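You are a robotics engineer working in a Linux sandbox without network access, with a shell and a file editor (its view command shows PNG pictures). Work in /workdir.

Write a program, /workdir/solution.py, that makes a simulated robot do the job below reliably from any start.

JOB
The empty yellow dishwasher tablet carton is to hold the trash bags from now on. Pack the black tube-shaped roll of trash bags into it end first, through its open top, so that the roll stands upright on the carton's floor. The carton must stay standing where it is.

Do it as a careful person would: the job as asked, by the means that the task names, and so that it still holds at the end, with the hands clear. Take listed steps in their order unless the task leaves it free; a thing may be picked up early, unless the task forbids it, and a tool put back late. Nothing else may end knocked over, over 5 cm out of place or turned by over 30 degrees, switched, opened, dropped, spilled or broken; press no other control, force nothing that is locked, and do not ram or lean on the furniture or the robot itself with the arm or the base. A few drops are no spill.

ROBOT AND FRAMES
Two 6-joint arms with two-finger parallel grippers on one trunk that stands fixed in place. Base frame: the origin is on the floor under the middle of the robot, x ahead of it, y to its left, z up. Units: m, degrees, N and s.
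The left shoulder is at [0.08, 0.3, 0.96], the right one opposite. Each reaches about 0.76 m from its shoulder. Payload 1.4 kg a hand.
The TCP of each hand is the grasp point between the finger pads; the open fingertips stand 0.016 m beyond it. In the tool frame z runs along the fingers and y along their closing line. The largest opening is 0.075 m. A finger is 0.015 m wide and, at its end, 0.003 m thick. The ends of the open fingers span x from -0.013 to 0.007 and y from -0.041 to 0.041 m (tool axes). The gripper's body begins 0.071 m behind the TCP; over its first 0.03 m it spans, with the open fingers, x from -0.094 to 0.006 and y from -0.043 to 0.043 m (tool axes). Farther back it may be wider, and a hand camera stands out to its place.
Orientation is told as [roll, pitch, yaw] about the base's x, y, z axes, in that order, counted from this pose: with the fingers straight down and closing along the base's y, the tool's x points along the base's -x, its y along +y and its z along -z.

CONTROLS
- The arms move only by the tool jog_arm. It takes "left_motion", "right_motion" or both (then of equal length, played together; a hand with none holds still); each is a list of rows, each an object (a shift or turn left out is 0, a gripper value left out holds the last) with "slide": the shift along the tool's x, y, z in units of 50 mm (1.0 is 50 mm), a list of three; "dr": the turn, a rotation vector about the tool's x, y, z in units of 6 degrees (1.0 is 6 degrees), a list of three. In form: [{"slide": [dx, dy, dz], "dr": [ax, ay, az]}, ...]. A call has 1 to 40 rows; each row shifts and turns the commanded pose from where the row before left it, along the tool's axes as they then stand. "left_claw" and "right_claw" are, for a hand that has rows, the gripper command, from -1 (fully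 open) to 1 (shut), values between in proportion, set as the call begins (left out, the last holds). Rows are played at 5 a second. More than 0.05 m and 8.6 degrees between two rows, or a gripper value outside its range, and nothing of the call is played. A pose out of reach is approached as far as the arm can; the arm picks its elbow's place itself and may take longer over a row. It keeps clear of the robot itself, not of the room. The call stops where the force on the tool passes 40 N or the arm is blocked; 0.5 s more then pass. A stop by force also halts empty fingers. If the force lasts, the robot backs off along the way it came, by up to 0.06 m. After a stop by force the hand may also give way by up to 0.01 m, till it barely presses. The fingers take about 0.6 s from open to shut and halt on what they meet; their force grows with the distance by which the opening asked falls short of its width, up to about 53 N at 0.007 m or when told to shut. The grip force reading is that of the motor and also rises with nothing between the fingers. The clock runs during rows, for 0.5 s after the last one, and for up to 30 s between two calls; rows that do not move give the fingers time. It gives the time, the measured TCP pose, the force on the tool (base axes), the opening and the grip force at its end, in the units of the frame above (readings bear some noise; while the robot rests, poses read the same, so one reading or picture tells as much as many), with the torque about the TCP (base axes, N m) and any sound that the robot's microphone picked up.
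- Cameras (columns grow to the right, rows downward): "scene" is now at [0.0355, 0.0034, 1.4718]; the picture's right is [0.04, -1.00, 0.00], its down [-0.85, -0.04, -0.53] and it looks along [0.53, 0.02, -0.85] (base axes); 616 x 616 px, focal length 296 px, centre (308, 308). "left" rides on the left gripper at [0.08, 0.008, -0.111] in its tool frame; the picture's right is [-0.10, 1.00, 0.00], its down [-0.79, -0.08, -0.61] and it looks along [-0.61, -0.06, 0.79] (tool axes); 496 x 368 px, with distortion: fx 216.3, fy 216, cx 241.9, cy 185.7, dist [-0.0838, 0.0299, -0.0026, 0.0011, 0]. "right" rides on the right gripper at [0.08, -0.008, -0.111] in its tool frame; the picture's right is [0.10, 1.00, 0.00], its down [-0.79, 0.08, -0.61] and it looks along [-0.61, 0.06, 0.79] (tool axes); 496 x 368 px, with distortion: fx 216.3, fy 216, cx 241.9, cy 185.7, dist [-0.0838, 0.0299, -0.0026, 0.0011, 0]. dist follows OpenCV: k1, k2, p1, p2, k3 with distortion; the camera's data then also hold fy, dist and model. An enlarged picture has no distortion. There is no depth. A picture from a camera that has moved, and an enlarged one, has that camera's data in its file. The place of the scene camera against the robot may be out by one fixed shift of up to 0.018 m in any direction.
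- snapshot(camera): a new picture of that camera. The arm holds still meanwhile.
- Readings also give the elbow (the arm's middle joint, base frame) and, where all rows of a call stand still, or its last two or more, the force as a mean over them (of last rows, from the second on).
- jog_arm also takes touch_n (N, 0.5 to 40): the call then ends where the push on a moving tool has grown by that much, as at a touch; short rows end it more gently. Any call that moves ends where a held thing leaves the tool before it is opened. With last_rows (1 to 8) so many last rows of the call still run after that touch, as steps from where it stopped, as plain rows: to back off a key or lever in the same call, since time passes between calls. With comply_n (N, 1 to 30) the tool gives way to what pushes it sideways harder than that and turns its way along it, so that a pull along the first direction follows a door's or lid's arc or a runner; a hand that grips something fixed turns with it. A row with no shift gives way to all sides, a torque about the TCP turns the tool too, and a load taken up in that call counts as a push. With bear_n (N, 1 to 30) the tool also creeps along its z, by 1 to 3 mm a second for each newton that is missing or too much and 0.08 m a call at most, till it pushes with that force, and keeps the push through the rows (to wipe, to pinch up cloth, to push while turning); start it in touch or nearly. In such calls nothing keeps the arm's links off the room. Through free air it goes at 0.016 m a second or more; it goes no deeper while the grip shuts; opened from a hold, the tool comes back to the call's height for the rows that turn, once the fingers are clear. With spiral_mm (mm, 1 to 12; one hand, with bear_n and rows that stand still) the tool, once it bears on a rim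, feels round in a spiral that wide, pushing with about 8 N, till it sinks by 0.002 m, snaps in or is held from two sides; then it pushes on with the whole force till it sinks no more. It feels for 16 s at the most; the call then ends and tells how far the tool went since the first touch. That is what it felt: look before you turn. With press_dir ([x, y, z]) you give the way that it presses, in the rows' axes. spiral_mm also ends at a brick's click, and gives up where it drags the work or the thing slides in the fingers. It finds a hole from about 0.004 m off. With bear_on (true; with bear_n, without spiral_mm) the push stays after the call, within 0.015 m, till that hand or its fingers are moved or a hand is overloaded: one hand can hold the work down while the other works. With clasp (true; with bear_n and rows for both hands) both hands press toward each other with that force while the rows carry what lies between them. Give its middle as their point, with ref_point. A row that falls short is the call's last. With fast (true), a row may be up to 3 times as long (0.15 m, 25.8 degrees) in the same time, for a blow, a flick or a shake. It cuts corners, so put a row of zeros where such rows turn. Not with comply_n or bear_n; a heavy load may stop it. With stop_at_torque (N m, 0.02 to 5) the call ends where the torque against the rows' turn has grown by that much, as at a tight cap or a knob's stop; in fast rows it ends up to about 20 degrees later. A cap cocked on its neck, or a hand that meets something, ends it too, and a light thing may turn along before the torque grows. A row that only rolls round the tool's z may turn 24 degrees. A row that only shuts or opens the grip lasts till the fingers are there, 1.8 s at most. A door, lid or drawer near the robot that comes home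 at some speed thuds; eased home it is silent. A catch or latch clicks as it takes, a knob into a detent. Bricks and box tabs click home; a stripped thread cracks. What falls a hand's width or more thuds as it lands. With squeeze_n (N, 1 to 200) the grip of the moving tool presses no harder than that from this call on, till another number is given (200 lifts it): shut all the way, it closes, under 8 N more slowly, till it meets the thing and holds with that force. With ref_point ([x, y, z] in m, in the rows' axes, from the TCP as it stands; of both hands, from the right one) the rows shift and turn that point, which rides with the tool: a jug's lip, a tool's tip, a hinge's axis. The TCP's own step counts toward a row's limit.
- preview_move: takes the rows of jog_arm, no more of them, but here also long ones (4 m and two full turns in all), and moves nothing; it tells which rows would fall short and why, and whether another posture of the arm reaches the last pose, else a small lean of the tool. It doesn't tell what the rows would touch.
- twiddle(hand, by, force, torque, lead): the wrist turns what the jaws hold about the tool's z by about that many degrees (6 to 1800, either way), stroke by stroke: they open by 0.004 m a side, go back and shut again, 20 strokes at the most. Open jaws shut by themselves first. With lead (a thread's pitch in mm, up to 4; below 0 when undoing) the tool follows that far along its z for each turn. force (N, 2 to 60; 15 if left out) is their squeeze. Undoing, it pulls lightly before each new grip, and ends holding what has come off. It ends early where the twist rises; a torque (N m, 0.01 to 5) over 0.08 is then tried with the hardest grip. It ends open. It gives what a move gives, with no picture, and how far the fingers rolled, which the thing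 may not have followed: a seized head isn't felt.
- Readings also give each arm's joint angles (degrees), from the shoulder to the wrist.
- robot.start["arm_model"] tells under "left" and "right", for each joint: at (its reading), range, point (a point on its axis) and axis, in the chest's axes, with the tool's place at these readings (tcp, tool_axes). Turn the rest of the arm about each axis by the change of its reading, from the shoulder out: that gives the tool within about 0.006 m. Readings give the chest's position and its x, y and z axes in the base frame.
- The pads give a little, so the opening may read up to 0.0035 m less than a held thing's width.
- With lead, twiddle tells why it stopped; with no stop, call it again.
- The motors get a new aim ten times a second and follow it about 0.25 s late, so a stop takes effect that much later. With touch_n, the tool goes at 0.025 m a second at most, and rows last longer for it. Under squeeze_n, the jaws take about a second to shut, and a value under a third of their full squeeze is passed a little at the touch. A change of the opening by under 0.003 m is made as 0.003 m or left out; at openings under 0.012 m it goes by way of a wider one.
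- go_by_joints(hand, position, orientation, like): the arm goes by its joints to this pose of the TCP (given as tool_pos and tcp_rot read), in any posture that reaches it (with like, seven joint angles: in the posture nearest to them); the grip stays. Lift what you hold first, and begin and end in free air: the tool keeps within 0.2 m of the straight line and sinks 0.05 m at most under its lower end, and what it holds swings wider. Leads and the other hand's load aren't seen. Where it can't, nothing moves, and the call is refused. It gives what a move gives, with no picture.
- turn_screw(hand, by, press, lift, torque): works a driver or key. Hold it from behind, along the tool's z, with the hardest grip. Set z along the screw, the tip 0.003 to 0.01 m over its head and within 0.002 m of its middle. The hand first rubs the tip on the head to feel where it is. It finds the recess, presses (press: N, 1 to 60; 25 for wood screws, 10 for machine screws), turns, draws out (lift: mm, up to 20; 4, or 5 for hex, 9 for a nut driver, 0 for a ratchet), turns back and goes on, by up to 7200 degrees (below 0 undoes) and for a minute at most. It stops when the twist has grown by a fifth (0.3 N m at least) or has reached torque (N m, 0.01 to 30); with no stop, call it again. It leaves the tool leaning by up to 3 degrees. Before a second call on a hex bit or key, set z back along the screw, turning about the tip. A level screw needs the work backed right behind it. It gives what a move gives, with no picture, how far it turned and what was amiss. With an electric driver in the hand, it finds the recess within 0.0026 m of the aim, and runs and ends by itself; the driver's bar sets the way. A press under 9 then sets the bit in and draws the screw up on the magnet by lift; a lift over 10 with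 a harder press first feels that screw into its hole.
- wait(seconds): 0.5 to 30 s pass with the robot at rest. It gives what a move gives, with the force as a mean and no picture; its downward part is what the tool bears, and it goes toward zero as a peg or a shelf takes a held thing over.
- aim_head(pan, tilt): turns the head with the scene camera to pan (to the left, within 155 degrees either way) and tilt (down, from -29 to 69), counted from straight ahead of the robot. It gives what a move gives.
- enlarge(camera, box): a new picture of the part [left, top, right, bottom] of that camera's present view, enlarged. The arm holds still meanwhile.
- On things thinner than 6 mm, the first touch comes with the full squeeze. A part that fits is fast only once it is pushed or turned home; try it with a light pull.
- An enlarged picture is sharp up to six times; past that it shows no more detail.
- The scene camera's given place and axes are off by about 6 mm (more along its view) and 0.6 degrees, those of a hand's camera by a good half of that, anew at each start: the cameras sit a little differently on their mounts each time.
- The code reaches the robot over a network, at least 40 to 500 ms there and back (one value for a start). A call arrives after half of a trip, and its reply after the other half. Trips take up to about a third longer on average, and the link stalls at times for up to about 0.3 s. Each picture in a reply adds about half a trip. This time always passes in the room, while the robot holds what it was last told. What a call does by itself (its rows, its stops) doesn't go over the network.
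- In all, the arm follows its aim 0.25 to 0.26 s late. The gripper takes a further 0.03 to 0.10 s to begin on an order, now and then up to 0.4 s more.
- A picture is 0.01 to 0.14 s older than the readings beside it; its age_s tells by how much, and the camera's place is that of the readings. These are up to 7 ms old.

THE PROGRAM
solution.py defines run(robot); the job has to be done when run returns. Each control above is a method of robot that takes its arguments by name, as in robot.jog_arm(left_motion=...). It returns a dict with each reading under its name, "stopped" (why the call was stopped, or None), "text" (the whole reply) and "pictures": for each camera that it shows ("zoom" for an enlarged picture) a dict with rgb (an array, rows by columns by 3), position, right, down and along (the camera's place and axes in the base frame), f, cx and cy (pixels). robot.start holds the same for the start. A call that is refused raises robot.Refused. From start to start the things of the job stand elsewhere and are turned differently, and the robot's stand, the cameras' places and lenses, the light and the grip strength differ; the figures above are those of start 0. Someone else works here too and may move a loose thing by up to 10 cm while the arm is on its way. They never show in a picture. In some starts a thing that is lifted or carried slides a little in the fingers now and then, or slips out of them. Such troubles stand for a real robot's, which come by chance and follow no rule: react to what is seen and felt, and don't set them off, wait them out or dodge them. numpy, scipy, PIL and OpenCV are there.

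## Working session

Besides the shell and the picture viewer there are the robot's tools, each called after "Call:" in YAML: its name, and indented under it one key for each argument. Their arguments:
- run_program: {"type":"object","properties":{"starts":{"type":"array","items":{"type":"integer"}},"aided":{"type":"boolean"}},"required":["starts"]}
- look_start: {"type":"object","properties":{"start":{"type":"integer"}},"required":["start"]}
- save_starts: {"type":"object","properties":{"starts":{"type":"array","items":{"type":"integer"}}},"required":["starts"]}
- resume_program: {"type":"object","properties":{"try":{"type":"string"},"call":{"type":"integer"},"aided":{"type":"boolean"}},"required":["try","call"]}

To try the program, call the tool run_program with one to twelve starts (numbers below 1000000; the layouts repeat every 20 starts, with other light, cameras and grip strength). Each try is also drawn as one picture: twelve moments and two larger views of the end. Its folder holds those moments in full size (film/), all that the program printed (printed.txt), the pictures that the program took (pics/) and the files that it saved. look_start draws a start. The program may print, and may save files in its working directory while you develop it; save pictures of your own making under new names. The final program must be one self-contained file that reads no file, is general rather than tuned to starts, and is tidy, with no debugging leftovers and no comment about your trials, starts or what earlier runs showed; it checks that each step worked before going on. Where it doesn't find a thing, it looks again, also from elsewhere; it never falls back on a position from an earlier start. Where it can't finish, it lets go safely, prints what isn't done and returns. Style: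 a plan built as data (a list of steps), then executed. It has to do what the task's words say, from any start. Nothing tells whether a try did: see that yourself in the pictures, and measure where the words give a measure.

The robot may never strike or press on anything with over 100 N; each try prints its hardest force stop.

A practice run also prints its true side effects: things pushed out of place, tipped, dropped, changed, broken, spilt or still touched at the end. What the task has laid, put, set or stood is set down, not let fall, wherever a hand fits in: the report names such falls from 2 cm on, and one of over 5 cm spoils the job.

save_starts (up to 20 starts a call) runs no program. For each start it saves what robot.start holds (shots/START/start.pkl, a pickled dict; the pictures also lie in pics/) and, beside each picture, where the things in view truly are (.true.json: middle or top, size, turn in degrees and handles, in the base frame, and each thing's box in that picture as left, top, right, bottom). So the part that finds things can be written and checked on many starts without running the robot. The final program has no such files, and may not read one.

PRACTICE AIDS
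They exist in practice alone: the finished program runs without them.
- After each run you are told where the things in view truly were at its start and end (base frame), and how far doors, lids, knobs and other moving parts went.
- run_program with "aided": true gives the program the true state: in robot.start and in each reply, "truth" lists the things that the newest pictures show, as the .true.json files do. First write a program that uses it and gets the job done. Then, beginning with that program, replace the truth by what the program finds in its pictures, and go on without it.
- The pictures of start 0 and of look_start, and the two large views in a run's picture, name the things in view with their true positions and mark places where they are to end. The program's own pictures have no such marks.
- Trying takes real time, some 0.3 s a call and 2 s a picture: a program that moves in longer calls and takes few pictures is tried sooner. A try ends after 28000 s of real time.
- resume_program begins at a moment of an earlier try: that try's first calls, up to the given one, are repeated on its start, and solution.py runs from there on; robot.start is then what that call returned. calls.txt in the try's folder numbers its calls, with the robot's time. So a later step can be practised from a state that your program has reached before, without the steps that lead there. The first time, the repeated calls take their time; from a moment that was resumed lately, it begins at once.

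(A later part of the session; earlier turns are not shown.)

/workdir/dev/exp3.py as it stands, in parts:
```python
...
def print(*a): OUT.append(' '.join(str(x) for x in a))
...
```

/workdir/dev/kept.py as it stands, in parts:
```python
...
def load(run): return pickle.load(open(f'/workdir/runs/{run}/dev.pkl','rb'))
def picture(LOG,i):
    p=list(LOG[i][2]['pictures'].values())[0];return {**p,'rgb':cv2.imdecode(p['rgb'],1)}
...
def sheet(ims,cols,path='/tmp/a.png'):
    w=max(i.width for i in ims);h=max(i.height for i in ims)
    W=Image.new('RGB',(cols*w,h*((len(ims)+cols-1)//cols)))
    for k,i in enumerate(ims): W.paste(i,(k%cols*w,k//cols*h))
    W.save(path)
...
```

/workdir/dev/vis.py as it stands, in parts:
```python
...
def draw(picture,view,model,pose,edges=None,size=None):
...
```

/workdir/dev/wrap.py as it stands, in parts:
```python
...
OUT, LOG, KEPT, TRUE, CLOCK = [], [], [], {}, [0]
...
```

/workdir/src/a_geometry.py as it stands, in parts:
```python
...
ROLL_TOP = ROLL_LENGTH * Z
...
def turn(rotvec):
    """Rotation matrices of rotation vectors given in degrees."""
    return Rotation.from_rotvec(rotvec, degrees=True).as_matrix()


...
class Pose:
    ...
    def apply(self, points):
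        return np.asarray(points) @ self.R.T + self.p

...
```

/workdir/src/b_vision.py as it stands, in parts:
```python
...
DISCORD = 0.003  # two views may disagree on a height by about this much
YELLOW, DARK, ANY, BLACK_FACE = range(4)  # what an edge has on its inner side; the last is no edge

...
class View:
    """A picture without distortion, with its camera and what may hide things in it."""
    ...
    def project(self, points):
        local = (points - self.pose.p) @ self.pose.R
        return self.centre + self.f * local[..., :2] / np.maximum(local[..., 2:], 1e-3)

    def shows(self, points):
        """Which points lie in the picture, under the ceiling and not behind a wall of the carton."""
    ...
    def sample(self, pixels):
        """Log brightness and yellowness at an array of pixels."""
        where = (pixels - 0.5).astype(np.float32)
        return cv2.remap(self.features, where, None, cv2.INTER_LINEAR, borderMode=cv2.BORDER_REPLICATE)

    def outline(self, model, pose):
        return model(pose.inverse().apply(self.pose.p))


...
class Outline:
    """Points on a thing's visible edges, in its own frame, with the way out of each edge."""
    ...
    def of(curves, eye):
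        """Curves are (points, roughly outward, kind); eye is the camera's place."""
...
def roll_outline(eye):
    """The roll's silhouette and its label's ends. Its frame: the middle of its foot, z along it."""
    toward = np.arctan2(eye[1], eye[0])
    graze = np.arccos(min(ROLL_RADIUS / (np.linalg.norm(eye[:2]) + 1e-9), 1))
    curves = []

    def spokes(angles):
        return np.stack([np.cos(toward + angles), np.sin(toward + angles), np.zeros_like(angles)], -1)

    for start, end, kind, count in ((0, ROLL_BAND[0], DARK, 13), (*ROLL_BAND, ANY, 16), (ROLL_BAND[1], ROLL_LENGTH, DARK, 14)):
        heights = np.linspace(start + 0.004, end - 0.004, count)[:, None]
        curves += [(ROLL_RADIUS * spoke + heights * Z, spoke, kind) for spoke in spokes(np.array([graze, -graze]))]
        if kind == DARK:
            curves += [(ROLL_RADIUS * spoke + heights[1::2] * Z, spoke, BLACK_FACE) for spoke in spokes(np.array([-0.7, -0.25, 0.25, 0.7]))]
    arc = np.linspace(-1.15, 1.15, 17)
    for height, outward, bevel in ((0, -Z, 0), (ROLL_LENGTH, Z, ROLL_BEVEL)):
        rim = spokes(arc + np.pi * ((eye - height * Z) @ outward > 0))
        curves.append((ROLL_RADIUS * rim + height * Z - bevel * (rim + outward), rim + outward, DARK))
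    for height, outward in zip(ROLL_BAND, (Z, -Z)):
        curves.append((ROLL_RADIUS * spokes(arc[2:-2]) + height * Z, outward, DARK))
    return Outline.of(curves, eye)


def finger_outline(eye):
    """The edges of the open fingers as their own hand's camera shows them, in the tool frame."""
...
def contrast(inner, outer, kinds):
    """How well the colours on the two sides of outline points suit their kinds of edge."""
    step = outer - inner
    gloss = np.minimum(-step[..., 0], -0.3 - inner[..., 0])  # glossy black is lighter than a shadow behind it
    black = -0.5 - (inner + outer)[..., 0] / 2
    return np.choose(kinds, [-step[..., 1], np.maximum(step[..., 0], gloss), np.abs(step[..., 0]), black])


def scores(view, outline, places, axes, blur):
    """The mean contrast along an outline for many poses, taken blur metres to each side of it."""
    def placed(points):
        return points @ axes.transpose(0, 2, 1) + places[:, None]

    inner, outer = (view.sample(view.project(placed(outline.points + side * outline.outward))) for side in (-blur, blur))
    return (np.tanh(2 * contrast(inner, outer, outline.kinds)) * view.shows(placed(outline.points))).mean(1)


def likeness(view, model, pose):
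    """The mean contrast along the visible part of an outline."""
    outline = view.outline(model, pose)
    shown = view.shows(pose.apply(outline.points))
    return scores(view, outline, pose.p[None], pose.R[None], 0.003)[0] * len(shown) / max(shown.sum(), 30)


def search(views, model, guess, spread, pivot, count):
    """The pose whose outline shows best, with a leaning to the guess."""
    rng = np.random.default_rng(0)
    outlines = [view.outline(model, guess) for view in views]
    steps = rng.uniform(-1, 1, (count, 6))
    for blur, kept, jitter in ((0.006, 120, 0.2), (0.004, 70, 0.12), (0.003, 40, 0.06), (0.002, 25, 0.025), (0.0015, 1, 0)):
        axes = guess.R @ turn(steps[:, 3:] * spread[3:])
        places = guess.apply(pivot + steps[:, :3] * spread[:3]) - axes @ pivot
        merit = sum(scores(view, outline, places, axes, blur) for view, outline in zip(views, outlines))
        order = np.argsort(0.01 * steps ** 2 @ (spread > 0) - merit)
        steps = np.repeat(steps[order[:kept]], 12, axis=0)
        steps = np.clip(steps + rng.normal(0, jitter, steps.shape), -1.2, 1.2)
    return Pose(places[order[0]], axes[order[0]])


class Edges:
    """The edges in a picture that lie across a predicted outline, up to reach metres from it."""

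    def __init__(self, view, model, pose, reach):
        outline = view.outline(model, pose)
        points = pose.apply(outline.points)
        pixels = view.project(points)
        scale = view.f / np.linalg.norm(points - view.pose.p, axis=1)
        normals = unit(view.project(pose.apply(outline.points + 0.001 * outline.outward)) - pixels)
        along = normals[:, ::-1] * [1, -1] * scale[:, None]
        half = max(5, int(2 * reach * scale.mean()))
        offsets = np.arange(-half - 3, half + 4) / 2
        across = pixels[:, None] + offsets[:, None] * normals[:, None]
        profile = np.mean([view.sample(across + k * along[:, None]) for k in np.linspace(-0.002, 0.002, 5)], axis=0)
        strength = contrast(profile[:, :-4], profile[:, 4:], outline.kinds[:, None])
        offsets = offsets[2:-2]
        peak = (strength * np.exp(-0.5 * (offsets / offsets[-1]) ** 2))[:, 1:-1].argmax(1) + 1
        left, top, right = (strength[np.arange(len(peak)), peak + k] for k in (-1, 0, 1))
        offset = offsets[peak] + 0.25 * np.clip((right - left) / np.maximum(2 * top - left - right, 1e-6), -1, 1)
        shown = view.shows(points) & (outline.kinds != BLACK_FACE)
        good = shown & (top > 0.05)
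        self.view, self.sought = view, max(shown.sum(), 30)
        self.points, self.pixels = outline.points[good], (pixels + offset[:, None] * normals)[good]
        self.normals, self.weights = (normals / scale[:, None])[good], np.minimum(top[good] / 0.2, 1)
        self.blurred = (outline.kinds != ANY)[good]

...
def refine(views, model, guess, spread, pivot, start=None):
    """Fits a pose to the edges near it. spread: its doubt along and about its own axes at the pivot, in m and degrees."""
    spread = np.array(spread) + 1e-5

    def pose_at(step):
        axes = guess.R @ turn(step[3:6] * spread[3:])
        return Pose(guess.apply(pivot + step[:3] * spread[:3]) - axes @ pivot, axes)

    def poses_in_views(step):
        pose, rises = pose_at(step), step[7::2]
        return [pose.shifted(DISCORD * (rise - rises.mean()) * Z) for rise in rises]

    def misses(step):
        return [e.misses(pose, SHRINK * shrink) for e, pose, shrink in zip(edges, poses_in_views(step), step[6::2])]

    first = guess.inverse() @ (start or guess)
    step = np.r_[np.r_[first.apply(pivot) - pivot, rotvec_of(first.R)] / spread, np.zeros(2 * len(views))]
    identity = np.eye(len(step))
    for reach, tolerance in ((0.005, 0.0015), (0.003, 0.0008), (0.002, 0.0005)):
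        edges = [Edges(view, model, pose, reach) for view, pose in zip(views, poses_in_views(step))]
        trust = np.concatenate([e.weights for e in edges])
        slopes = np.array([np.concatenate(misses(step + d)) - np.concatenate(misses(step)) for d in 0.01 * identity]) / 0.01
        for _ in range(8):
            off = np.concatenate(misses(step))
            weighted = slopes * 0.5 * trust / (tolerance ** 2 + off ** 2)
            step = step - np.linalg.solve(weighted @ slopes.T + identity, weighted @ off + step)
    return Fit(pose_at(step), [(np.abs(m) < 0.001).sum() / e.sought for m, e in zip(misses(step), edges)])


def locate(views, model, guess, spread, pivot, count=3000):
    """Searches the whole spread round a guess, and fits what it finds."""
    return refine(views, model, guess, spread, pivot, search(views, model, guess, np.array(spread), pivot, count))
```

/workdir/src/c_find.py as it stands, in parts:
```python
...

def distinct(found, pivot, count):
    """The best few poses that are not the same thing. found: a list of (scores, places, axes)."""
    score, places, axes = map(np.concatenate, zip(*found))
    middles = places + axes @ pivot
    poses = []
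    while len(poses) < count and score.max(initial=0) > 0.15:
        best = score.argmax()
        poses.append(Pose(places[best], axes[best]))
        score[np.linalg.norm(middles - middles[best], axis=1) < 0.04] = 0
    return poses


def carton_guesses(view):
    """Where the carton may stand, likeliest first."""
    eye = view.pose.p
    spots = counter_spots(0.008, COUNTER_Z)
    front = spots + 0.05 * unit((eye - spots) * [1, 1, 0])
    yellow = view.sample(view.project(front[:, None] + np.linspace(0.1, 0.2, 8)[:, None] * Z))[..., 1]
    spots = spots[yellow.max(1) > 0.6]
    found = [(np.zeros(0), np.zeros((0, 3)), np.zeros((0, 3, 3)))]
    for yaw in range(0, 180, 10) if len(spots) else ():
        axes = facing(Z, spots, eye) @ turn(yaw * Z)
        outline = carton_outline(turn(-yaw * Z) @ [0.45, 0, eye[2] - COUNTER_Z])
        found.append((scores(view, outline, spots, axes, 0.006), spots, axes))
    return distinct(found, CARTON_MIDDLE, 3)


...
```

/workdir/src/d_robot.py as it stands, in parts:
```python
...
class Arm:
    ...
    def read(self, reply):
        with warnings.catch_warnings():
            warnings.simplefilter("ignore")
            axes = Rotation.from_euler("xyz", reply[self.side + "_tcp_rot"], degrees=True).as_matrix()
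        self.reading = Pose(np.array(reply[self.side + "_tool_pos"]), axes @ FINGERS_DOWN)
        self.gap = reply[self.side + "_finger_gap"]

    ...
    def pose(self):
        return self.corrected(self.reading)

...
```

Call:
run_program:
  starts: [300,301,303,305,308,314,316,319]

```text
start 300: the program ran to its end; ended at 144 s after 123 calls; force stops 0; side effects: none; picture: runs/008_start300/film.png
truly, at the start (base frame, m): roll of trash bags middle [0.434, 0.14, 1.005], turned -46.0 degrees; tab box top [0.429, 0.007, 0.913], turned 129.0 degrees; dishwasher tablet box middle [0.429, 0.007, 0.997], turned 129.0 degrees; potato middle [0.635, 0.185, 0.939], turned -70.0 degrees; spoon middle [0.655, 0.297, 0.919], turned -10.0 degrees; cucumber end middle [0.625, 0.085, 0.933], turned -90.0 degrees; side plate middle [0.663, 0.44, 0.92], turned -90.0 degrees; wide utensil drawer middle [0.515, 0.518, 0.756], slid to 0.0 (shut 0.0, open 0.42); mug middle [0.605, -0.29, 0.957], turned -130.0 degrees; plastic board middle [0.68, 0.11, 0.915], turned -90.0 degrees; potato middle [0.71, 0.165, 0.939], turned -20.0 degrees; carrot top middle [0.65, 0.04, 0.933], turned -90.0 degrees
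truly, at the end (base frame, m): roll of trash bags middle [0.418, 0.024, 1.008], turned 6.0 degrees; tab box top [0.429, 0.007, 0.913], turned 129.0 degrees; dishwasher tablet box middle [0.429, 0.007, 0.997], turned 129.0 degrees; mug middle [0.605, -0.29, 0.957], turned -130.0 degrees
truly, parts that move: wide utensil drawer slides from 0 (shut) to 420 (open) mm: 0 at the start, 0 to 0 on the way, 0 at the end; cutlery drawer slides from 0 (shut) to 420 (open) mm: 0 at the start, 0 to 0 on the way, 0 at the end
Could not bring the fingers round the roll: the roll is not ahead of the fingers.
Could not bring the fingers round the roll: the roll is not ahead of the fingers.
Done: the roll stands in the carton.

start 301: the program ran to its end; ended at 103 s after 63 calls; force stops 0; side effects: none; picture: runs/008_start301/film.png
truly, at the start (base frame, m): roll of trash bags middle [0.47, 0.281, 1.005], turned -5.0 degrees; tab box top [0.44, -0.057, 0.913], turned 124.0 degrees; dishwasher tablet box middle [0.44, -0.057, 0.997], turned 124.0 degrees; wide utensil drawer middle [0.565, 0.518, 0.756], slid to 0.0 (shut 0.0, open 0.42); cutlery drawer middle [0.569, -0.097, 0.758], slid to 0.0 (shut 0.0, open 0.42); mug middle [0.655, -0.29, 0.957], turned -130.0 degrees; tumbler middle [0.66, -0.085, 0.956], turned -90.0 degrees
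truly, at the end (base frame, m): roll of trash bags middle [0.43, -0.043, 1.008], turned -45.0 degrees; tab box top [0.44, -0.057, 0.913], turned 124.0 degrees; dishwasher tablet box middle [0.44, -0.057, 0.997], turned 124.0 degrees
truly, parts that move: wide utensil drawer slides from 0 (shut) to 420 (open) mm: 0 at the start, 0 to 0 on the way, 0 at the end; cutlery drawer slides from 0 (shut) to 420 (open) mm: 0 at the start, 0 to 0 on the way, 0 at the end
Done: the roll stands in the carton.

start 303: the program ran to its end; ended at 103 s after 93 calls; force stops 0; side effects: none; picture: runs/008_start303/film.png
truly, at the start (base frame, m): roll of trash bags middle [0.447, 0.099, 1.005], turned -7.0 degrees; tab box top [0.553, -0.061, 0.913], turned 9.0 degrees; dishwasher tablet box middle [0.553, -0.061, 0.997], turned 9.0 degrees; cutlery drawer middle [0.619, -0.147, 0.758], slid to 0.0 (shut 0.0, open 0.42); wide utensil drawer middle [0.615, 0.468, 0.756], slid to 0.0 (shut 0.0, open 0.42); mug middle [0.705, -0.34, 0.957], turned -130.0 degrees; tumbler middle [0.71, -0.135, 0.956], turned -90.0 degrees
truly, at the end (base frame, m): roll of trash bags middle [0.453, 0.095, 1.005], turned -6.0 degrees; tab box top [0.553, -0.061, 0.913], turned 9.0 degrees; dishwasher tablet box middle [0.553, -0.061, 0.997], turned 9.0 degrees
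truly, parts that move: cutlery drawer slides from 0 (shut) to 420 (open) mm: 0 at the start, 0 to 0 on the way, 0 at the end; wide utensil drawer slides from 0 (shut) to 420 (open) mm: 0 at the start, 0 to 0 on the way, 0 at the end
Could not carry the roll over the carton: the carton is out of this hand's reach.
Could not bring the fingers round the roll: the carton has been moved.
Could not bring the fingers round the roll: the carton has been moved.
Could not bring the fingers round the roll: the carton has been moved.
Could not bring the fingers round the roll: the carton has been moved.
Could not bring the fingers round the roll: the carton has been moved.
Not done: the roll does not stand in the carton.

start 305: the program ran to its end; ended at 93 s after 66 calls; force stops 0; side effects: none; picture: runs/008_start305/film.png
truly, at the start (base frame, m): roll of trash bags middle [0.563, 0.018, 1.005], turned -94.0 degrees; tab box top [0.476, -0.06, 0.913], turned -90.0 degrees; dishwasher tablet box middle [0.476, -0.06, 0.997], turned -90.0 degrees; cutlery drawer middle [0.569, -0.197, 0.758], slid to 0.0 (shut 0.0, open 0.42); wide utensil drawer middle [0.565, 0.418, 0.756], slid to 0.0 (shut 0.0, open 0.42); mug middle [0.655, -0.39, 0.957], turned -130.0 degrees; tumbler middle [0.66, -0.185, 0.956], turned -90.0 degrees; side plate middle [0.713, 0.34, 0.92], turned -90.0 degrees; potato middle [0.685, 0.085, 0.939], turned -70.0 degrees; mug middle [0.73, -0.27, 0.957], turned 140.0 degrees; spoon middle [0.705, 0.197, 0.919], turned -10.0 degrees
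truly, at the end (base frame, m): roll of trash bags middle [0.474, -0.047, 1.008], turned -45.0 degrees; dishwasher tablet box middle [0.476, -0.06, 0.997], turned -90.0 degrees
truly, parts that move: cutlery drawer slides from 0 (shut) to 420 (open) mm: 0 at the start, 0 to 0 on the way, 0 at the end; wide utensil drawer slides from 0 (shut) to 420 (open) mm: 0 at the start, 0 to 0 on the way, 0 at the end
Done: the roll stands in the carton.

start 308: the program ran to its end; ended at 84 s after 70 calls; force stops 0; side effects: none; picture: runs/008_start308/film.png
truly, at the start (base frame, m): roll of trash bags middle [0.491, 0.071, 1.005], turned -49.0 degrees; tab box top [0.507, -0.065, 0.913], turned -177.0 degrees; cutlery drawer middle [0.569, -0.247, 0.758], slid to 0.0 (shut 0.0, open 0.42); wide utensil drawer middle [0.565, 0.368, 0.756], slid to 0.0 (shut 0.0, open 0.42); dishwasher tablet box middle [0.507, -0.065, 0.997], turned -177.0 degrees; tumbler middle [0.66, -0.235, 0.956], turned -90.0 degrees; mug middle [0.655, -0.44, 0.957], turned -130.0 degrees; side plate middle [0.713, 0.29, 0.92], turned -90.0 degrees; mug middle [0.73, -0.32, 0.957], turned 140.0 degrees; carrot top middle [0.7, -0.11, 0.933], turned -90.0 degrees; cucumber end middle [0.675, -0.065, 0.933], turned -90.0 degrees
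truly, at the end (base frame, m): roll of trash bags middle [0.497, -0.064, 1.008], turned -61.0 degrees; tab box top [0.507, -0.065, 0.913], turned -177.0 degrees; dishwasher tablet box middle [0.507, -0.065, 0.997], turned -177.0 degrees
truly, parts that move: cutlery drawer slides from 0 (shut) to 420 (open) mm: 0 at the start, 0 to 0 on the way, 0 at the end; wide utensil drawer slides from 0 (shut) to 420 (open) mm: 0 at the start, 0 to 0 on the way, 0 at the end
Done: the roll stands in the carton.

start 314: the program ran to its end; ended at 95 s after 78 calls; force stops 0; side effects: none; picture: runs/008_start314/film.png
truly, at the start (base frame, m): roll of trash bags middle [0.581, 0.064, 1.005], turned 79.0 degrees; tab box top [0.447, -0.179, 0.913], turned -81.0 degrees; dishwasher tablet box middle [0.447, -0.179, 0.997], turned -81.0 degrees; cutlery drawer middle [0.569, -0.197, 0.758], slid to 0.0 (shut 0.0, open 0.42); wide utensil drawer middle [0.565, 0.418, 0.756], slid to 0.0 (shut 0.0, open 0.42); mug middle [0.655, -0.39, 0.957], turned -130.0 degrees; tumbler middle [0.66, -0.185, 0.956], turned -90.0 degrees; side plate middle [0.713, 0.34, 0.92], turned -90.0 degrees; mug middle [0.73, -0.27, 0.957], turned 140.0 degrees; spoon middle [0.705, 0.197, 0.919], turned -10.0 degrees
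truly, at the end (base frame, m): roll of trash bags middle [0.445, -0.159, 1.008], turned 53.0 degrees; tab box top [0.447, -0.179, 0.913], turned -81.0 degrees; dishwasher tablet box middle [0.447, -0.179, 0.997], turned -81.0 degrees
truly, parts that move: cutlery drawer slides from 0 (shut) to 420 (open) mm: 0 at the start, 0 to 0 on the way, 0 at the end; wide utensil drawer slides from 0 (shut) to 420 (open) mm: 0 at the start, 0 to 0 on the way, 0 at the end
Done: the roll stands in the carton.

start 316: the program ran to its end; ended at 106 s after 67 calls; force stops 0; side effects: none; picture: runs/008_start316/film.png
truly, at the start (base frame, m): roll of trash bags middle [0.561, 0.098, 1.005], turned -120.0 degrees; dishwasher tablet box middle [0.472, -0.06, 0.997], turned 19.0 degrees; cutlery drawer middle [0.569, -0.147, 0.758], slid to 0.0 (shut 0.0, open 0.42); wide utensil drawer middle [0.565, 0.468, 0.756], slid to 0.0 (shut 0.0, open 0.42); mug middle [0.655, -0.34, 0.957], turned -130.0 degrees; tumbler middle [0.66, -0.135, 0.956], turned -90.0 degrees; potato middle [0.685, 0.135, 0.939], turned -70.0 degrees; side plate middle [0.713, 0.39, 0.92], turned -90.0 degrees; spoon middle [0.705, 0.247, 0.919], turned -10.0 degrees; mug middle [0.73, -0.22, 0.957], turned 140.0 degrees
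truly, at the end (base frame, m): roll of trash bags middle [0.465, -0.061, 1.008], turned -140.0 degrees; dishwasher tablet box middle [0.472, -0.06, 0.997], turned 19.0 degrees
truly, parts that move: cutlery drawer slides from 0 (shut) to 420 (open) mm: 0 at the start, 0 to 0 on the way, 0 at the end; wide utensil drawer slides from 0 (shut) to 420 (open) mm: 0 at the start, 0 to 0 on the way, 0 at the end
Done: the roll stands in the carton.

start 319: the program ran to its end; ended at 85 s after 61 calls; force stops 0; side effects: none; picture: runs/008_start319/film.png
truly, at the start (base frame, m): roll of trash bags middle [0.565, 0.215, 1.005], turned 175.0 degrees; dishwasher tablet box middle [0.414, -0.098, 0.997], turned 42.0 degrees; cutlery drawer middle [0.569, -0.147, 0.758], slid to 0.0 (shut 0.0, open 0.42); wide utensil drawer middle [0.565, 0.468, 0.756], slid to 0.0 (shut 0.0, open 0.42); mug middle [0.655, -0.34, 0.957], turned -130.0 degrees; tumbler middle [0.66, -0.135, 0.956], turned -90.0 degrees; potato middle [0.685, 0.135, 0.939], turned -70.0 degrees; side plate middle [0.713, 0.39, 0.92], turned -90.0 degrees; spoon middle [0.705, 0.247, 0.919], turned -10.0 degrees; mug middle [0.73, -0.22, 0.957], turned 140.0 degrees
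truly, at the end (base frame, m): roll of trash bags middle [0.422, -0.096, 1.008], turned 135.0 degrees; dishwasher tablet box middle [0.414, -0.098, 0.997], turned 42.0 degrees; mug middle [0.655, -0.34, 0.957], turned -130.0 degrees
truly, parts that move: cutlery drawer slides from 0 (shut) to 420 (open) mm: 0 at the start, 0 to 0 on the way, 0 at the end; wide utensil drawer slides from 0 (shut) to 420 (open) mm: 0 at the start, 0 to 0 on the way, 0 at the end
Done: the roll stands in the carton.
```

```bash
cd /workdir; cut -c1-170 runs/008_start303/out.txt | sed -n '/== lift/,$p' | head -48; echo; cut -c1-170 runs/008_start300/out.txt | grep "ahead\|SETB\|hand \|fingers \["
```

```text
 28  28.6 == lift the roll
 29  31.9 left move [ 443.6   98.6 1266.1] err [  3.4  -1.5 -18.9] [-0.1  3.5  0.1] lag [  0.5   0.  -25.3] 50.60
 30  33.1 left move [ 441.1   99.9 1286.3] err [ 0.9 -0.2  1.3] [ 0.2 -0.2  0.1] lag [  1.2  -0.1 -24.1] 50.60
 31  33.1   grip [-16.8  -0.1  -2.1] [-0.2 -1.3] 0.80
 31  33.1 == carry the roll over the carton
 32  33.1   carton moved [0.1 0.  0. ] 0.90
 32  33.1 SETBACK carry the roll over the carton the carton is out of this hand's reach
 32  33.1 == clear the hands
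 34  35.8 right move [ 320.3 -300.6 1239.5] err [ 0.2 -0.7 -0.5] [ 0.1  0.2 -0. ] lag [ 0.1 -1.  -2.1] 74.90
 35  37.8 left move [ 443.2   99.2 1208.5] err [ 2.5 -1.8 -4.6] [-0.2  1.3  0.2] lag [  3.1  -1.7 -28.6] 50.60
 36  37.8   grip [-16.9  -0.1  -2.1] [-0.2 -1.3] 0.80
 37  40.2 left move [ 437.   101.6 1115.3] err [-3.7  0.6  2.2] [ 0.2 -0.  -0.1] lag [ -0.9  -1.1 -27.2] 50.60
 38  43.0 left move [ 439.5  101.5 1085.2] err [-1.2  0.5 17.1] [-0. -3. -0.] lag [ -2.1  -0.5 -10.1] 50.60
 40  46.4 left move [ 441.1  100.  1128.7] err [ 0.2 -1.6 -2.3] [ 0.2 -0.6 -0. ] lag [-0.5 -2.  -6.6] 74.60
 41  49.6 left move [ 319.8  301.4 1249.3] err [-0.3  1.3  9.3] [-0.5 -1.   0.1] lag [-0.3 -0.6  2.7] 74.60
 41  49.6 == find the carton
 44  50.7 carton [541.4 -56.4 910. ] 0.01 0.90
 44  50.7 == find the roll
 46  50.7 roll [ 506.1 -528.5  909.7] 0.20 0.32
 47  50.7 roll [444.1  97.2 907.6] 0.73 0.66
 47  50.7 == choose a hand
 47  50.7 hand right 0.00 0.02
 47  50.7 == bring the fingers round the roll
 48  55.5 right move [ 360.8   10.5 1237.5] err [-1.2 -1.9 -2.5] [-0.1 -0.   0. ] lag [-0.4 -2.5 -4.6] 74.90
 49  55.5   carton moved [-0.4  1.2  0. ] 0.43
 49  55.5 SETBACK bring the fingers round the roll the carton has been moved
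 49  55.5 == clear the hands
 51  60.1 right move [ 325.3 -298.3 1244.5] err [5.2 1.6 4.5] [-0.1 -0.7 -0.3] lag [3.1 0.6 0. ] 74.90
 51  60.1 == find the carton
 54  61.1 carton [541.4 -56.4 910. ] 0.00 0.91
 54  61.1 == find the roll
 56  61.1 roll [ 524.1 -536.2  908.9] 0.29 0.32
 57  61.1 roll [444.   97.1 907.7] 0.73 0.66
 57  61.1 == choose a hand
 57  61.1 hand right 0.00 0.02
 57  61.1 == bring the fingers round the roll
 58  66.1 right move [ 360.2    7.9 1236.8] err [-1.8 -4.4 -3.2] [0.7 0.7 0.2] lag [-0.1 -1.8 -3.2] 74.90
 59  66.1   carton moved [ 0.1 -0.2  0. ] 0.45
 59  66.1 SETBACK bring the fingers round the roll the carton has been moved
 59  66.1 == clear the hands
 61  70.6 right move [ 322.9 -299.4 1245.5] err [2.8 0.5 5.5] [-0.7 -0.9 -0.2] lag [ 1.4 -0.6  3.1] 74.90
 61  70.6 == find the carton
 64  71.7 carton [541.4 -56.4 910. ] 0.00 0.90
 64  71.7 == find the roll
 66  71.7 roll [ 513.2 -534.   909.9] 0.29 0.36
 67  71.7 roll [444.   97.1 907.7] 0.72 0.66
 67  71.7 == choose a hand
 67  71.7 hand right 0.00 0.02

 11  11.2 hand left -49.79 -0.02
 23  23.7 fingers [ 4.4  0.4 -4.8] 0.91
 24  23.7 ahead [-58.5 -18.   92.1] [ -6.3 -43.9  43. ] [-4.1 -5.   0. ] 0.45 0.55
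 28  31.8 ahead [-25.4 -10.3 -11.4] [-12.    6.    5.7] [ 1.4 -1.9  0. ] 0.51 0.63
 31  34.7 ahead [-18.2   3.8 -12. ] [-0.5 11.8 -3.4] [0.7 2.  0. ] 0.41 0.62
 31  34.7 SETBACK bring the fingers round the roll the roll is not ahead of the fingers
 40  42.1 hand left -54.77 -0.02
 53  55.3 ahead [-20.2  -0.7  70. ] [  2.2 -16.5  -3. ] [ 9.9  2.8 -0. ] 0.63 0.64
 55  59.9 ahead [-19.5  12.7  -8.7] [ 7.8  9.5 -2. ] [ 2.2 -0.9  0. ] 0.35 0.62
 55  59.9 SETBACK bring the fingers round the roll the roll is not ahead of the fingers
 63  67.5 hand left -59.76 -0.02
 73  78.4 ahead [16.4 -4.4 13.4] [ -7.5  38.2 -38.8] [-3.5 -1.1  0. ] 0.75 0.77
 77  84.1 ahead [-22.7  -1.3  -5.4] [-2.8  3.8  1.6] [-1.1  0.4 -0. ] 0.73 0.56
```

```bash
cd /workdir; cut -c1-170 runs/008_start300/out.txt | sed -n '/hand left/,/take hold/p' | grep -v "roll \[\|carton" | head -50; python dev/kept.py 420 4 008_start300:ahead,fingers
```

```text
 11  11.2 hand left -49.79 -0.02
 11  11.2 == bring the fingers round the roll
 12  18.7 left move [ 430.3  197.6 1237.5] err [ 0.4  1.3 -2.5] [-0.7  0.1 -0. ] lag [-0.3  2.4 -1.4] 75.10
 18  23.7 left move [ 430.5  194.7 1085.2] err [ 0.6 -1.6  5.2] [ 0.6 -0.2  0.6] lag [0.3 0.8 3.8] 75.10
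 23  23.7 fingers [ 4.4  0.4 -4.8] 0.91
 24  23.7 ahead [-58.5 -18.   92.1] [ -6.3 -43.9  43. ] [-4.1 -5.   0. ] 0.45 0.55
 25  29.6 left move [ 445.1  144.8 1076.7] err [-2.   0.8 -3.3] [ 0.6  0.2 -0.5] lag [-2.5  2.3 -0.5] 75.10
 26  30.7 left move [ 448.7  143.4 1077.1] err [ 1.6 -0.6 -2.9] [-0.4  0.2 -0.5] lag [-0.9  1.6 -3.4] 75.10
 27  31.8 left move [ 448.5  143.3 1081.1] err [ 1.4 -0.7  1.1] [-0.1 -0.3  0. ] lag [ 0.5  0.9 -2.3] 75.10
 28  31.8 ahead [-25.4 -10.3 -11.4] [-12.    6.    5.7] [ 1.4 -1.9  0. ] 0.51 0.63
 29  33.6 left move [ 449.2  140.4 1084.2] err [ 2.1 -3.6  4.2] [ 0.3 -0.2  0.4] lag [ 2.2 -1.7  1.3] 75.10
 30  34.7 left move [ 446.4  144.2 1079.1] err [-0.7  0.2 -0.9] [ 0.1  0.3 -0. ] lag [ 1.5 -1.5  0.4] 75.10
 31  34.7 ahead [-18.2   3.8 -12. ] [-0.5 11.8 -3.4] [0.7 2.  0. ] 0.41 0.62
 31  34.7 SETBACK bring the fingers round the roll the roll is not ahead of the fingers
 31  34.7 == clear the hands
 33  40.9 left move [ 317.7  298.9 1242.9] err [-2.2 -1.1  2.9] [ 0.3 -0.8 -0.9] lag [-0.2 -0.1  3.3] 75.10
 36  42.1 == find the roll
 40  42.1 == choose a hand
 40  42.1 hand left -54.77 -0.02
 40  42.1 == bring the fingers round the roll
 41  49.3 left move [ 433.   196.8 1236.1] err [-0.2  1.2 -3.9] [-1.2  0.3  0.6] lag [-0.4  1.3 -0.6] 75.10
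 47  54.2 left move [ 435.3  194.8 1085.3] err [ 2.1 -0.8  5.3] [0.5 0.1 1. ] lag [1.8 0.5 4.7] 75.10
 48  55.3 left move [ 433.4  195.3 1077.9] err [ 0.2 -0.3 -2.1] [ 0.3  0.3 -0. ] lag [2.  0.2 2.6] 75.10
 53  55.3 ahead [-20.2  -0.7  70. ] [  2.2 -16.5  -3. ] [ 9.9  2.8 -0. ] 0.63 0.64
 54  59.9 left move [ 443.   141.3 1079.1] err [-2.6 -0.7 -0.9] [ 0.  -0.4 -0.7] lag [-1.   0.2  1. ] 75.10
 55  59.9 ahead [-19.5  12.7  -8.7] [ 7.8  9.5 -2. ] [ 2.2 -0.9  0. ] 0.35 0.62
 55  59.9 SETBACK bring the fingers round the roll the roll is not ahead of the fingers
 55  59.9 == clear the hands
 57  66.3 left move [ 321.4  301.5 1241.9] err [1.5 1.5 1.9] [ 0.1 -0.4 -0.1] lag [0.9 0.5 2.9] 75.10
 60  67.5 == find the roll
 63  67.5 == choose a hand
 63  67.5 hand left -59.76 -0.02
 63  67.5 == bring the fingers round the roll
 64  74.2 left move [ 438.3  199.9 1235.5] err [ 0.4  3.3 -4.5] [-1.1  1.2 -0.1] lag [ 1.   2.5 -1.7] 75.10
 69  78.4 left move [ 440.5  195.3 1078.2] err [ 2.6 -1.3 -1.8] [ 0.2  0.1 -0.2] lag [ 3.7  1.2 -3.5] 75.10
 73  78.4 ahead [16.4 -4.4 13.4] [ -7.5  38.2 -38.8] [-3.5 -1.1  0. ] 0.75 0.77
 74  81.9 left move [ 444.5  141.4 1083.5] err [-1.  -0.7  3.5] [ 0.5 -0.3  0.3] lag [ 2.3  1.  -0.7] 75.10
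 75  83.0 left move [ 444.4  141.5 1082.8] err [-1.1 -0.6  2.8] [ 0.5 -0.3  0.2] lag [1.2 0.5 2.2] 75.10
 76  84.1 left move [ 444.5  141.8 1079.6] err [-1.  -0.3 -0.4] [ 0.1 -0.3  0. ] lag [0.2 0.2 1.8] 75.10
 77  84.1 ahead [-22.7  -1.3  -5.4] [-2.8  3.8  1.6] [-1.1  0.4 -0. ] 0.73 0.56
 77  84.1 == take hold of the roll
```

View /tmp/a.png

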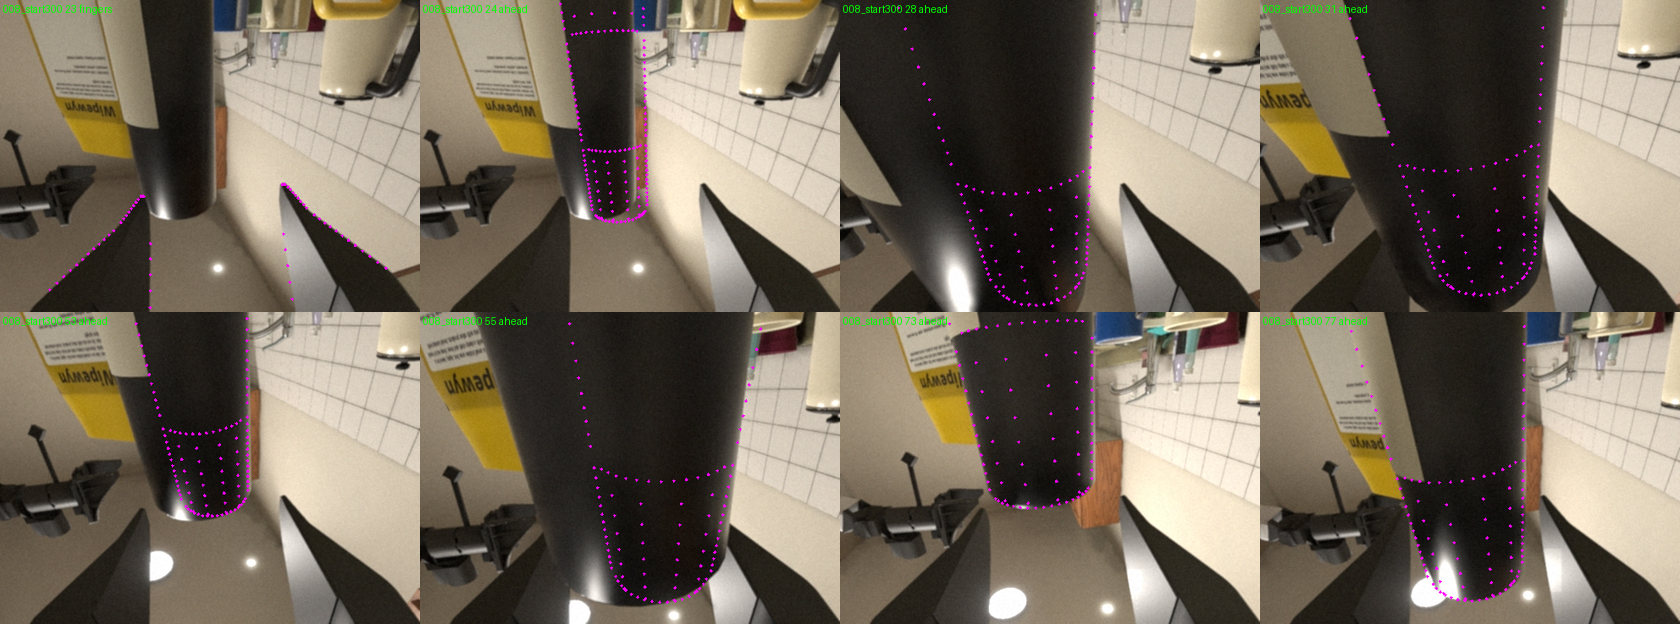

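```bash
cd /workdir && python - <<'E'
s=open('/workdir/src/b_vision.py').read()
old=s[s.index('def scores('):s.index('class Edges')]
new='''def scores(view, outline, places, axes, blur):
    """The mean contrast along the visible part of an outline for many poses, taken blur metres to each side of it."""
    def placed(points):
        return points @ axes.transpose(0, 2, 1) + places[:, None]

    inner, outer = (view.sample(view.project(placed(outline.points + side * outline.outward))) for side in (-blur, blur))
    shown = view.shows(placed(outline.points))
    return (np.tanh(2 * contrast(inner, outer, outline.kinds)) * shown).sum(1) / (shown.sum(1) + 15)


def likeness(view, model, pose):
    return float(scores(view, view.outline(model, pose), pose.p[None], pose.R[None], 0.002)[0])


def distinct(merits, points, apart, count):
    """The indices of the best few points that lie apart from each other."""
    left, chosen = np.argsort(-merits), []
    while len(chosen) < count and len(left):
        chosen.append(left[0])
        left = left[np.linalg.norm(points[left] - points[left[0]], axis=1) > apart]
    return chosen


def search(views, model, guess, spread, pivot, count):
    """A few poses round a guess whose outlines show well."""
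    rng = np.random.default_rng(0)
    outlines = [view.outline(model, guess) for view in views]
    steps = rng.uniform(-1, 1, (count, 6))
    for blur, kept, apart, jitter in SEARCH_STAGES:
        axes = guess.R @ turn(steps[:, 3:] * spread[3:])
        places = guess.apply(pivot + steps[:, :3] * spread[:3]) - axes @ pivot
        merits = sum(scores(view, outline, places, axes, blur) for view, outline in zip(views, outlines))
        best = distinct(merits, steps * (spread > 0), apart, kept)
        steps = np.repeat(steps[best], 25, axis=0)
        steps = np.clip(steps + rng.normal(0, jitter, steps.shape), -1.2, 1.2)
    return [Pose(places[k], axes[k]) for k in best]


'''
s=s.replace(old,new)
s=s.replace('YELLOW, DARK, ANY','SEARCH_STAGES = ((0.006, 80, 0.2, 0.15), (0.004, 50, 0.2, 0.08), (0.003, 30, 0.2, 0.04), (0.002, 6, 0.3, 0))\nYELLOW, DARK, ANY',1)
old=s[s.index('def locate('):]
new='''def locate(views, model, guess, spread, pivot, count=3000):
    """Searches the whole spread round a guess, and gives the best fit."""
    starts = search(views, model, guess, np.array(spread), pivot, count)
    fits = [refine(views, model, guess, spread, pivot, start) for start in [guess] + starts]
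    return max(fits, key=lambda fit: sum(fit.supports) + sum(likeness(view, model, fit.pose) for view in views))
'''
s=s.replace(old,new)
open('/workdir/src/b_vision.py','w').write(s)
s=open('/workdir/src/c_find.py').read()
old=s[s.index('def distinct('):s.index('def carton_guesses')]
new='''def likeliest(found, pivot, count):
    """The best few poses that are not the same thing. found: a list of (scores, places, axes)."""
    if not found:
        return []
    merits, places, axes = map(np.concatenate, zip(*found))
    return [Pose(places[k], axes[k]) for k in distinct(merits, places + axes @ pivot, 0.04, count) if merits[k] > 0.15]


'''
s=s.replace(old,new).replace('return distinct(found','return likeliest(found').replace('found = [(np.zeros(0), np.zeros((0, 3)), np.zeros((0, 3, 3)))]','found = []')
open('/workdir/src/c_find.py','w').write(s)
E
cd dev; cat > mk_ref.py <<'E'
from vis import *
import kept,os,sys,pickle
tag,pat,out=sys.argv[1:4];R=[];ims=[]
for d in sorted(glob.glob('/workdir/runs/'+pat)):
    n=os.path.basename(d);LOG,K=kept.load(n);ks=[k for k in K if k['tag']==tag]
    for k in (ks if '300' in n else ks[:3]):
        p=kept.picture(LOG,k['call']);v=View(p,Pose(*k['cam']),Pose(*k['carton']));G=Pose(*k['pose'])
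        fits=[locate([v],roll_outline,G,[s]*3+[a,a,0],ROLL_TOP,c) for s,a,c in((.06,12,15000),(.02,8,5000))]
        f=max(fits,key=lambda f:f.support+likeness(v,roll_outline,f.pose))
        f=refine([v],roll_outline,f.pose,[.03]*3+[8,8,0],ROLL_TOP)
        R.append(dict(n=n,call=k['call'],p=p,cam=k['cam'],carton=k['carton'],ref=(f.pose.p,f.pose.R),sup=f.support,like=likeness(v,roll_outline,f.pose)))
        ims.append(draw(p,v,roll_outline,f.pose,size=200))
pickle.dump(R,open(out,'wb'));sheet(ims,9)
print(np.array([r['sup'] for r in R])*100,np.array([r['like'] for r in R])*100)
E
time python mk_ref.py ahead '00[678]*' /tmp/ahead.pkl
```

```text
[ 94.   96.2  96.   88.6  92.6  93.4  79.3  81.3  81.9  83.3  89.3  88.   85.5  87.2  88.   93.8  93.4  90.7  84.8  86.7  86.3  91.   94.4  93.2  61.9  78.5  80.8  85.3
  93.3  94.7  85.4  56.   68.2  97.5 100.   97.3  95.9  94.7  95.9  69.8  65.2  85.7  81.   43.1  76.3  64.   81.2  92.2  88.3  87.6  87.7  92.4  90.4  82.3  82.3  95.3
  91.2  89.6  70.3  81.5  80.5 100.   94.8  87.   95.9  93.5  92.2] [62.3 62.5 75.6 41.6 42.8 69.3 52.1 56.3 58.2 51.6 44.3 70.4 62.4 59.1 69.2 62.1 60.3 74.2 56.8 56.3 72.2 60.5 59.  72.2 51.8 52.6 70.9 66.1 59.8 75.  50.2 53.1 48.3
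 61.3 58.5 76.  59.8 53.7 77.1 58.7 56.9 55.8 52.9 46.4 64.6 56.4 45.6 44.6 69.3 64.  58.6 68.2 51.3 58.3 55.3 61.8 58.4 74.4 53.2 51.3 67.5 64.6 58.4 71.5 59.5 54.8
 76.9]
real	1m57.336s
user	1m37.566s
sys	0m22.519s
```

View /tmp/a.png

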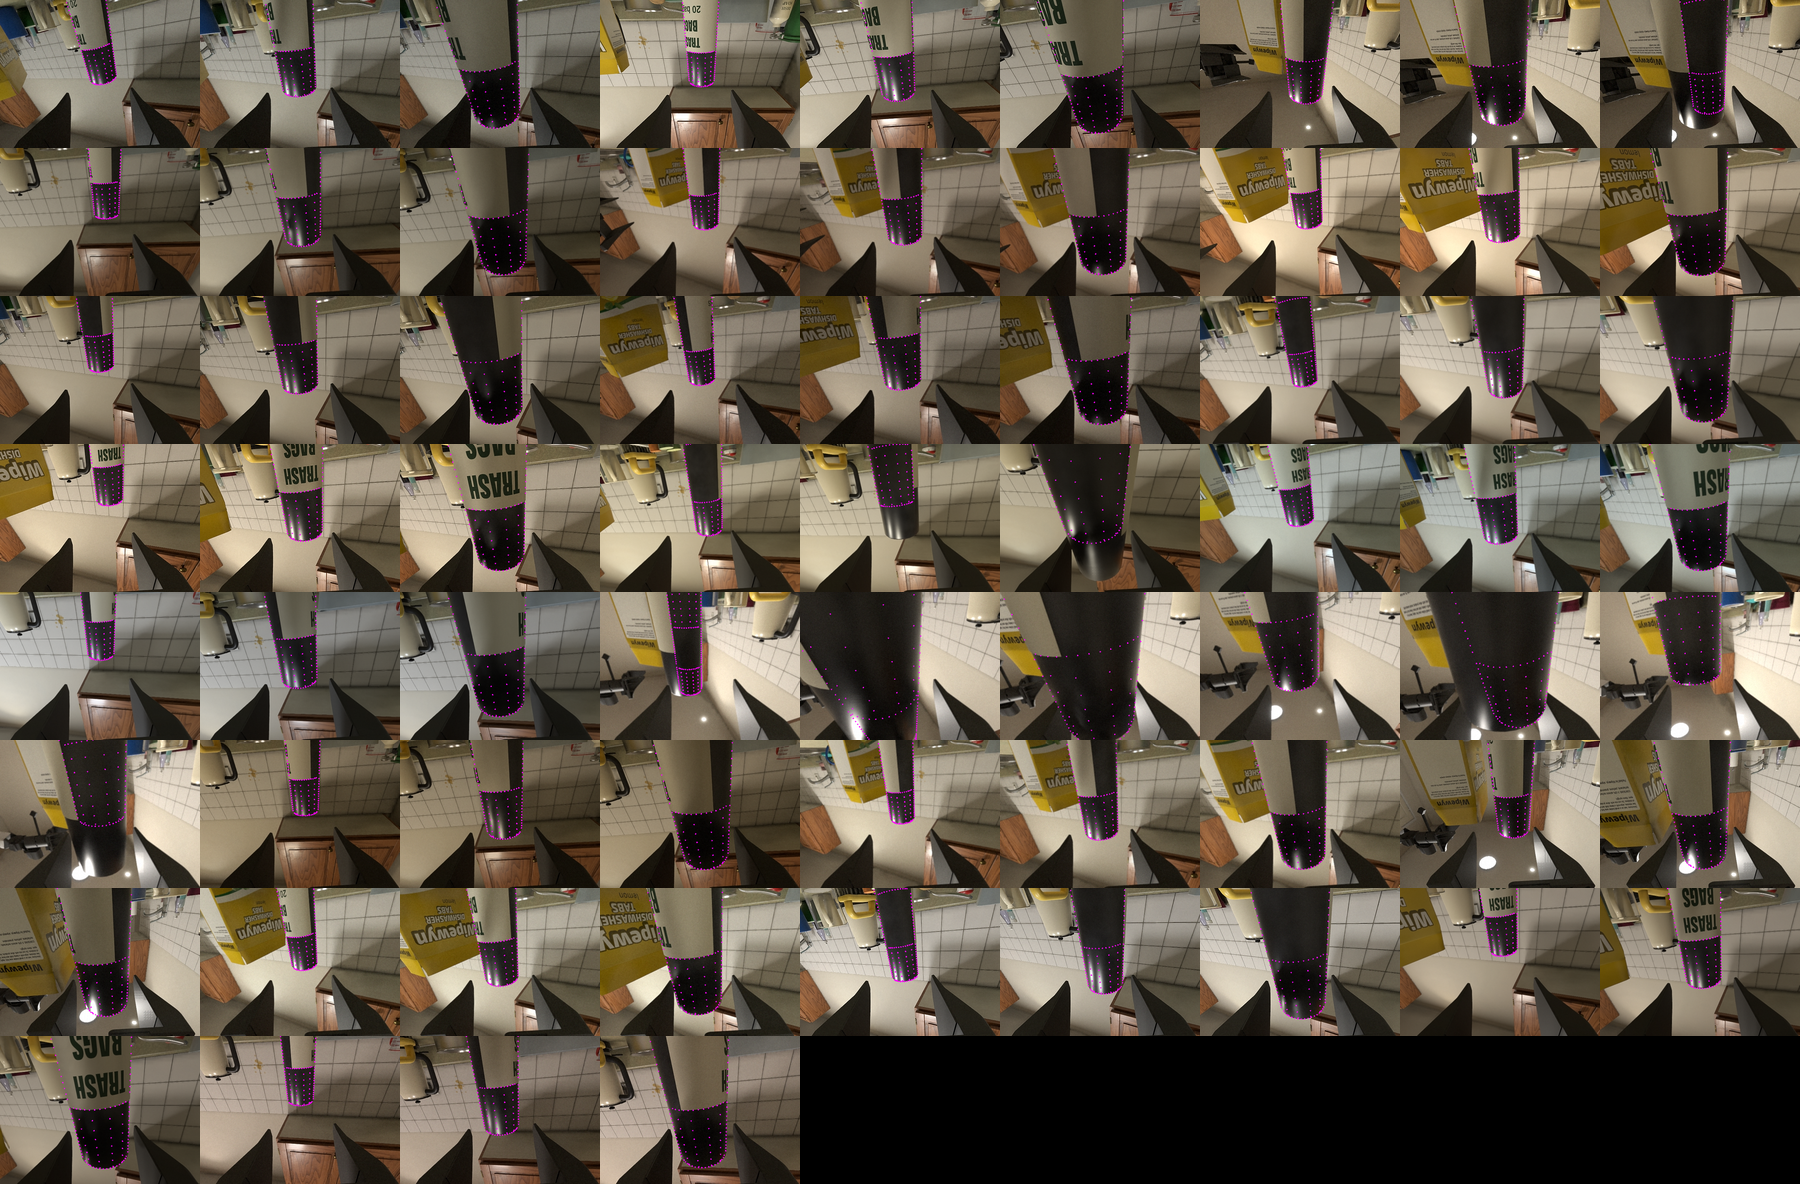

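```bash
cd /workdir && python - <<'E'
s=open('/workdir/src/b_vision.py').read()
s=s.replace('''    shown = view.shows(placed(outline.points))
    return (np.tanh(2 * contrast(inner, outer, outline.kinds)) * shown).sum(1) / (shown.sum(1) + 15)
''','''    weights = view.shows(placed(outline.points)) * WORTH[outline.kinds]
    return (np.tanh(2 * contrast(inner, outer, outline.kinds)) * weights).sum(1) / (weights.sum(1) + EXTRA)
''')
s=s.replace('YELLOW, DARK, ANY, BLACK_FACE = range(4)','EXTRA = 15\nWORTH = np.array([1, 1, 0.3, 0.5, 0.4])\nYELLOW, DARK, ANY, LABEL_END, BLACK_FACE = range(5)')
s=s.replace('[-step[..., 1], np.maximum(step[..., 0], gloss), np.abs(step[..., 0]), black]','[-step[..., 1], np.maximum(step[..., 0], gloss), np.abs(step[..., 0]), step[..., 0], black]')
s=s.replace('+ height * Z, outward, DARK))\n    return Outline.of(curves, eye)\n\n\ndef finger','+ height * Z, outward, LABEL_END))\n    return Outline.of(curves, eye)\n\n\ndef finger')
s=s.replace('''        shown = view.shows(points) & (outline.kinds != BLACK_FACE)
        good = shown & (top > 0.05)
        self.view, self.sought = view, max(shown.sum(), 30)
''','''        worth = view.shows(points) * (outline.kinds != BLACK_FACE) * WORTH[outline.kinds]
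        top = top - np.maximum(np.percentile(strength, 25, axis=1), 0)  # a gradual change is no edge
        good = (worth > 0) & (top > 0.04)
        self.view, self.shares = view, worth[good] / max(worth.sum(), 20)
''')
s=s.replace('(np.abs(m) < 0.001).sum() / e.sought','e.shares[np.abs(m) < 0.001].sum()')
open('/workdir/src/b_vision.py','w').write(s)
E
grep -n LABEL_END src/b_vision.py | wc -l; cd dev; sed -i 's/((.06,12,15000),(.02,8,5000))/((.05,10,8000),)/' mk_ref.py; time python mk_ref.py ahead '00[678]*' /tmp/ahead.pkl
```

```text
2
[ 95.4  97.9  96.3  90.4  95.9  90.7  75.6  83.2  81.5  88.5  94.   91.3  84.2  89.6  90.6  94.7  97.   94.   91.   91.9  88.4  91.6  96.4  95.   67.8  86.7  88.4  94.5
  97.3  98.4  88.5  89.3  59.8  96.6 100.   98.2  96.8  95.9  97.7  54.4  55.5  92.2  87.7  46.2  84.   80.6  71.4  95.8  89.3  87.2  88.   94.8  92.4  80.8  79.1  95.3
  92.9  91.3  75.6  83.7  86.  100.   98.4  92.3  97.3  94.9  93.7] [62.1 61.4 71.7 39.6 44.3 66.9 43.5 54.1 49.4 47.2 42.8 68.7 59.9 58.  69.2 62.  59.4 70.6 58.8 57.2 70.5 59.9 58.8 70.9 51.2 53.7 68.4 65.3 60.9 74.8 49.5 52.1 36.8
 62.1 60.1 74.5 58.1 52.6 74.  51.3 50.8 52.7 49.3 43.8 63.  48.4 41.4 43.2 67.6 61.3 57.3 68.2 47.6 56.9 54.8 61.1 57.5 71.7 53.1 50.6 64.1 64.1 59.9 72.4 57.  52.9
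 72.9]
real	0m55.239s
user	0m47.671s
sys	0m7.390s
```

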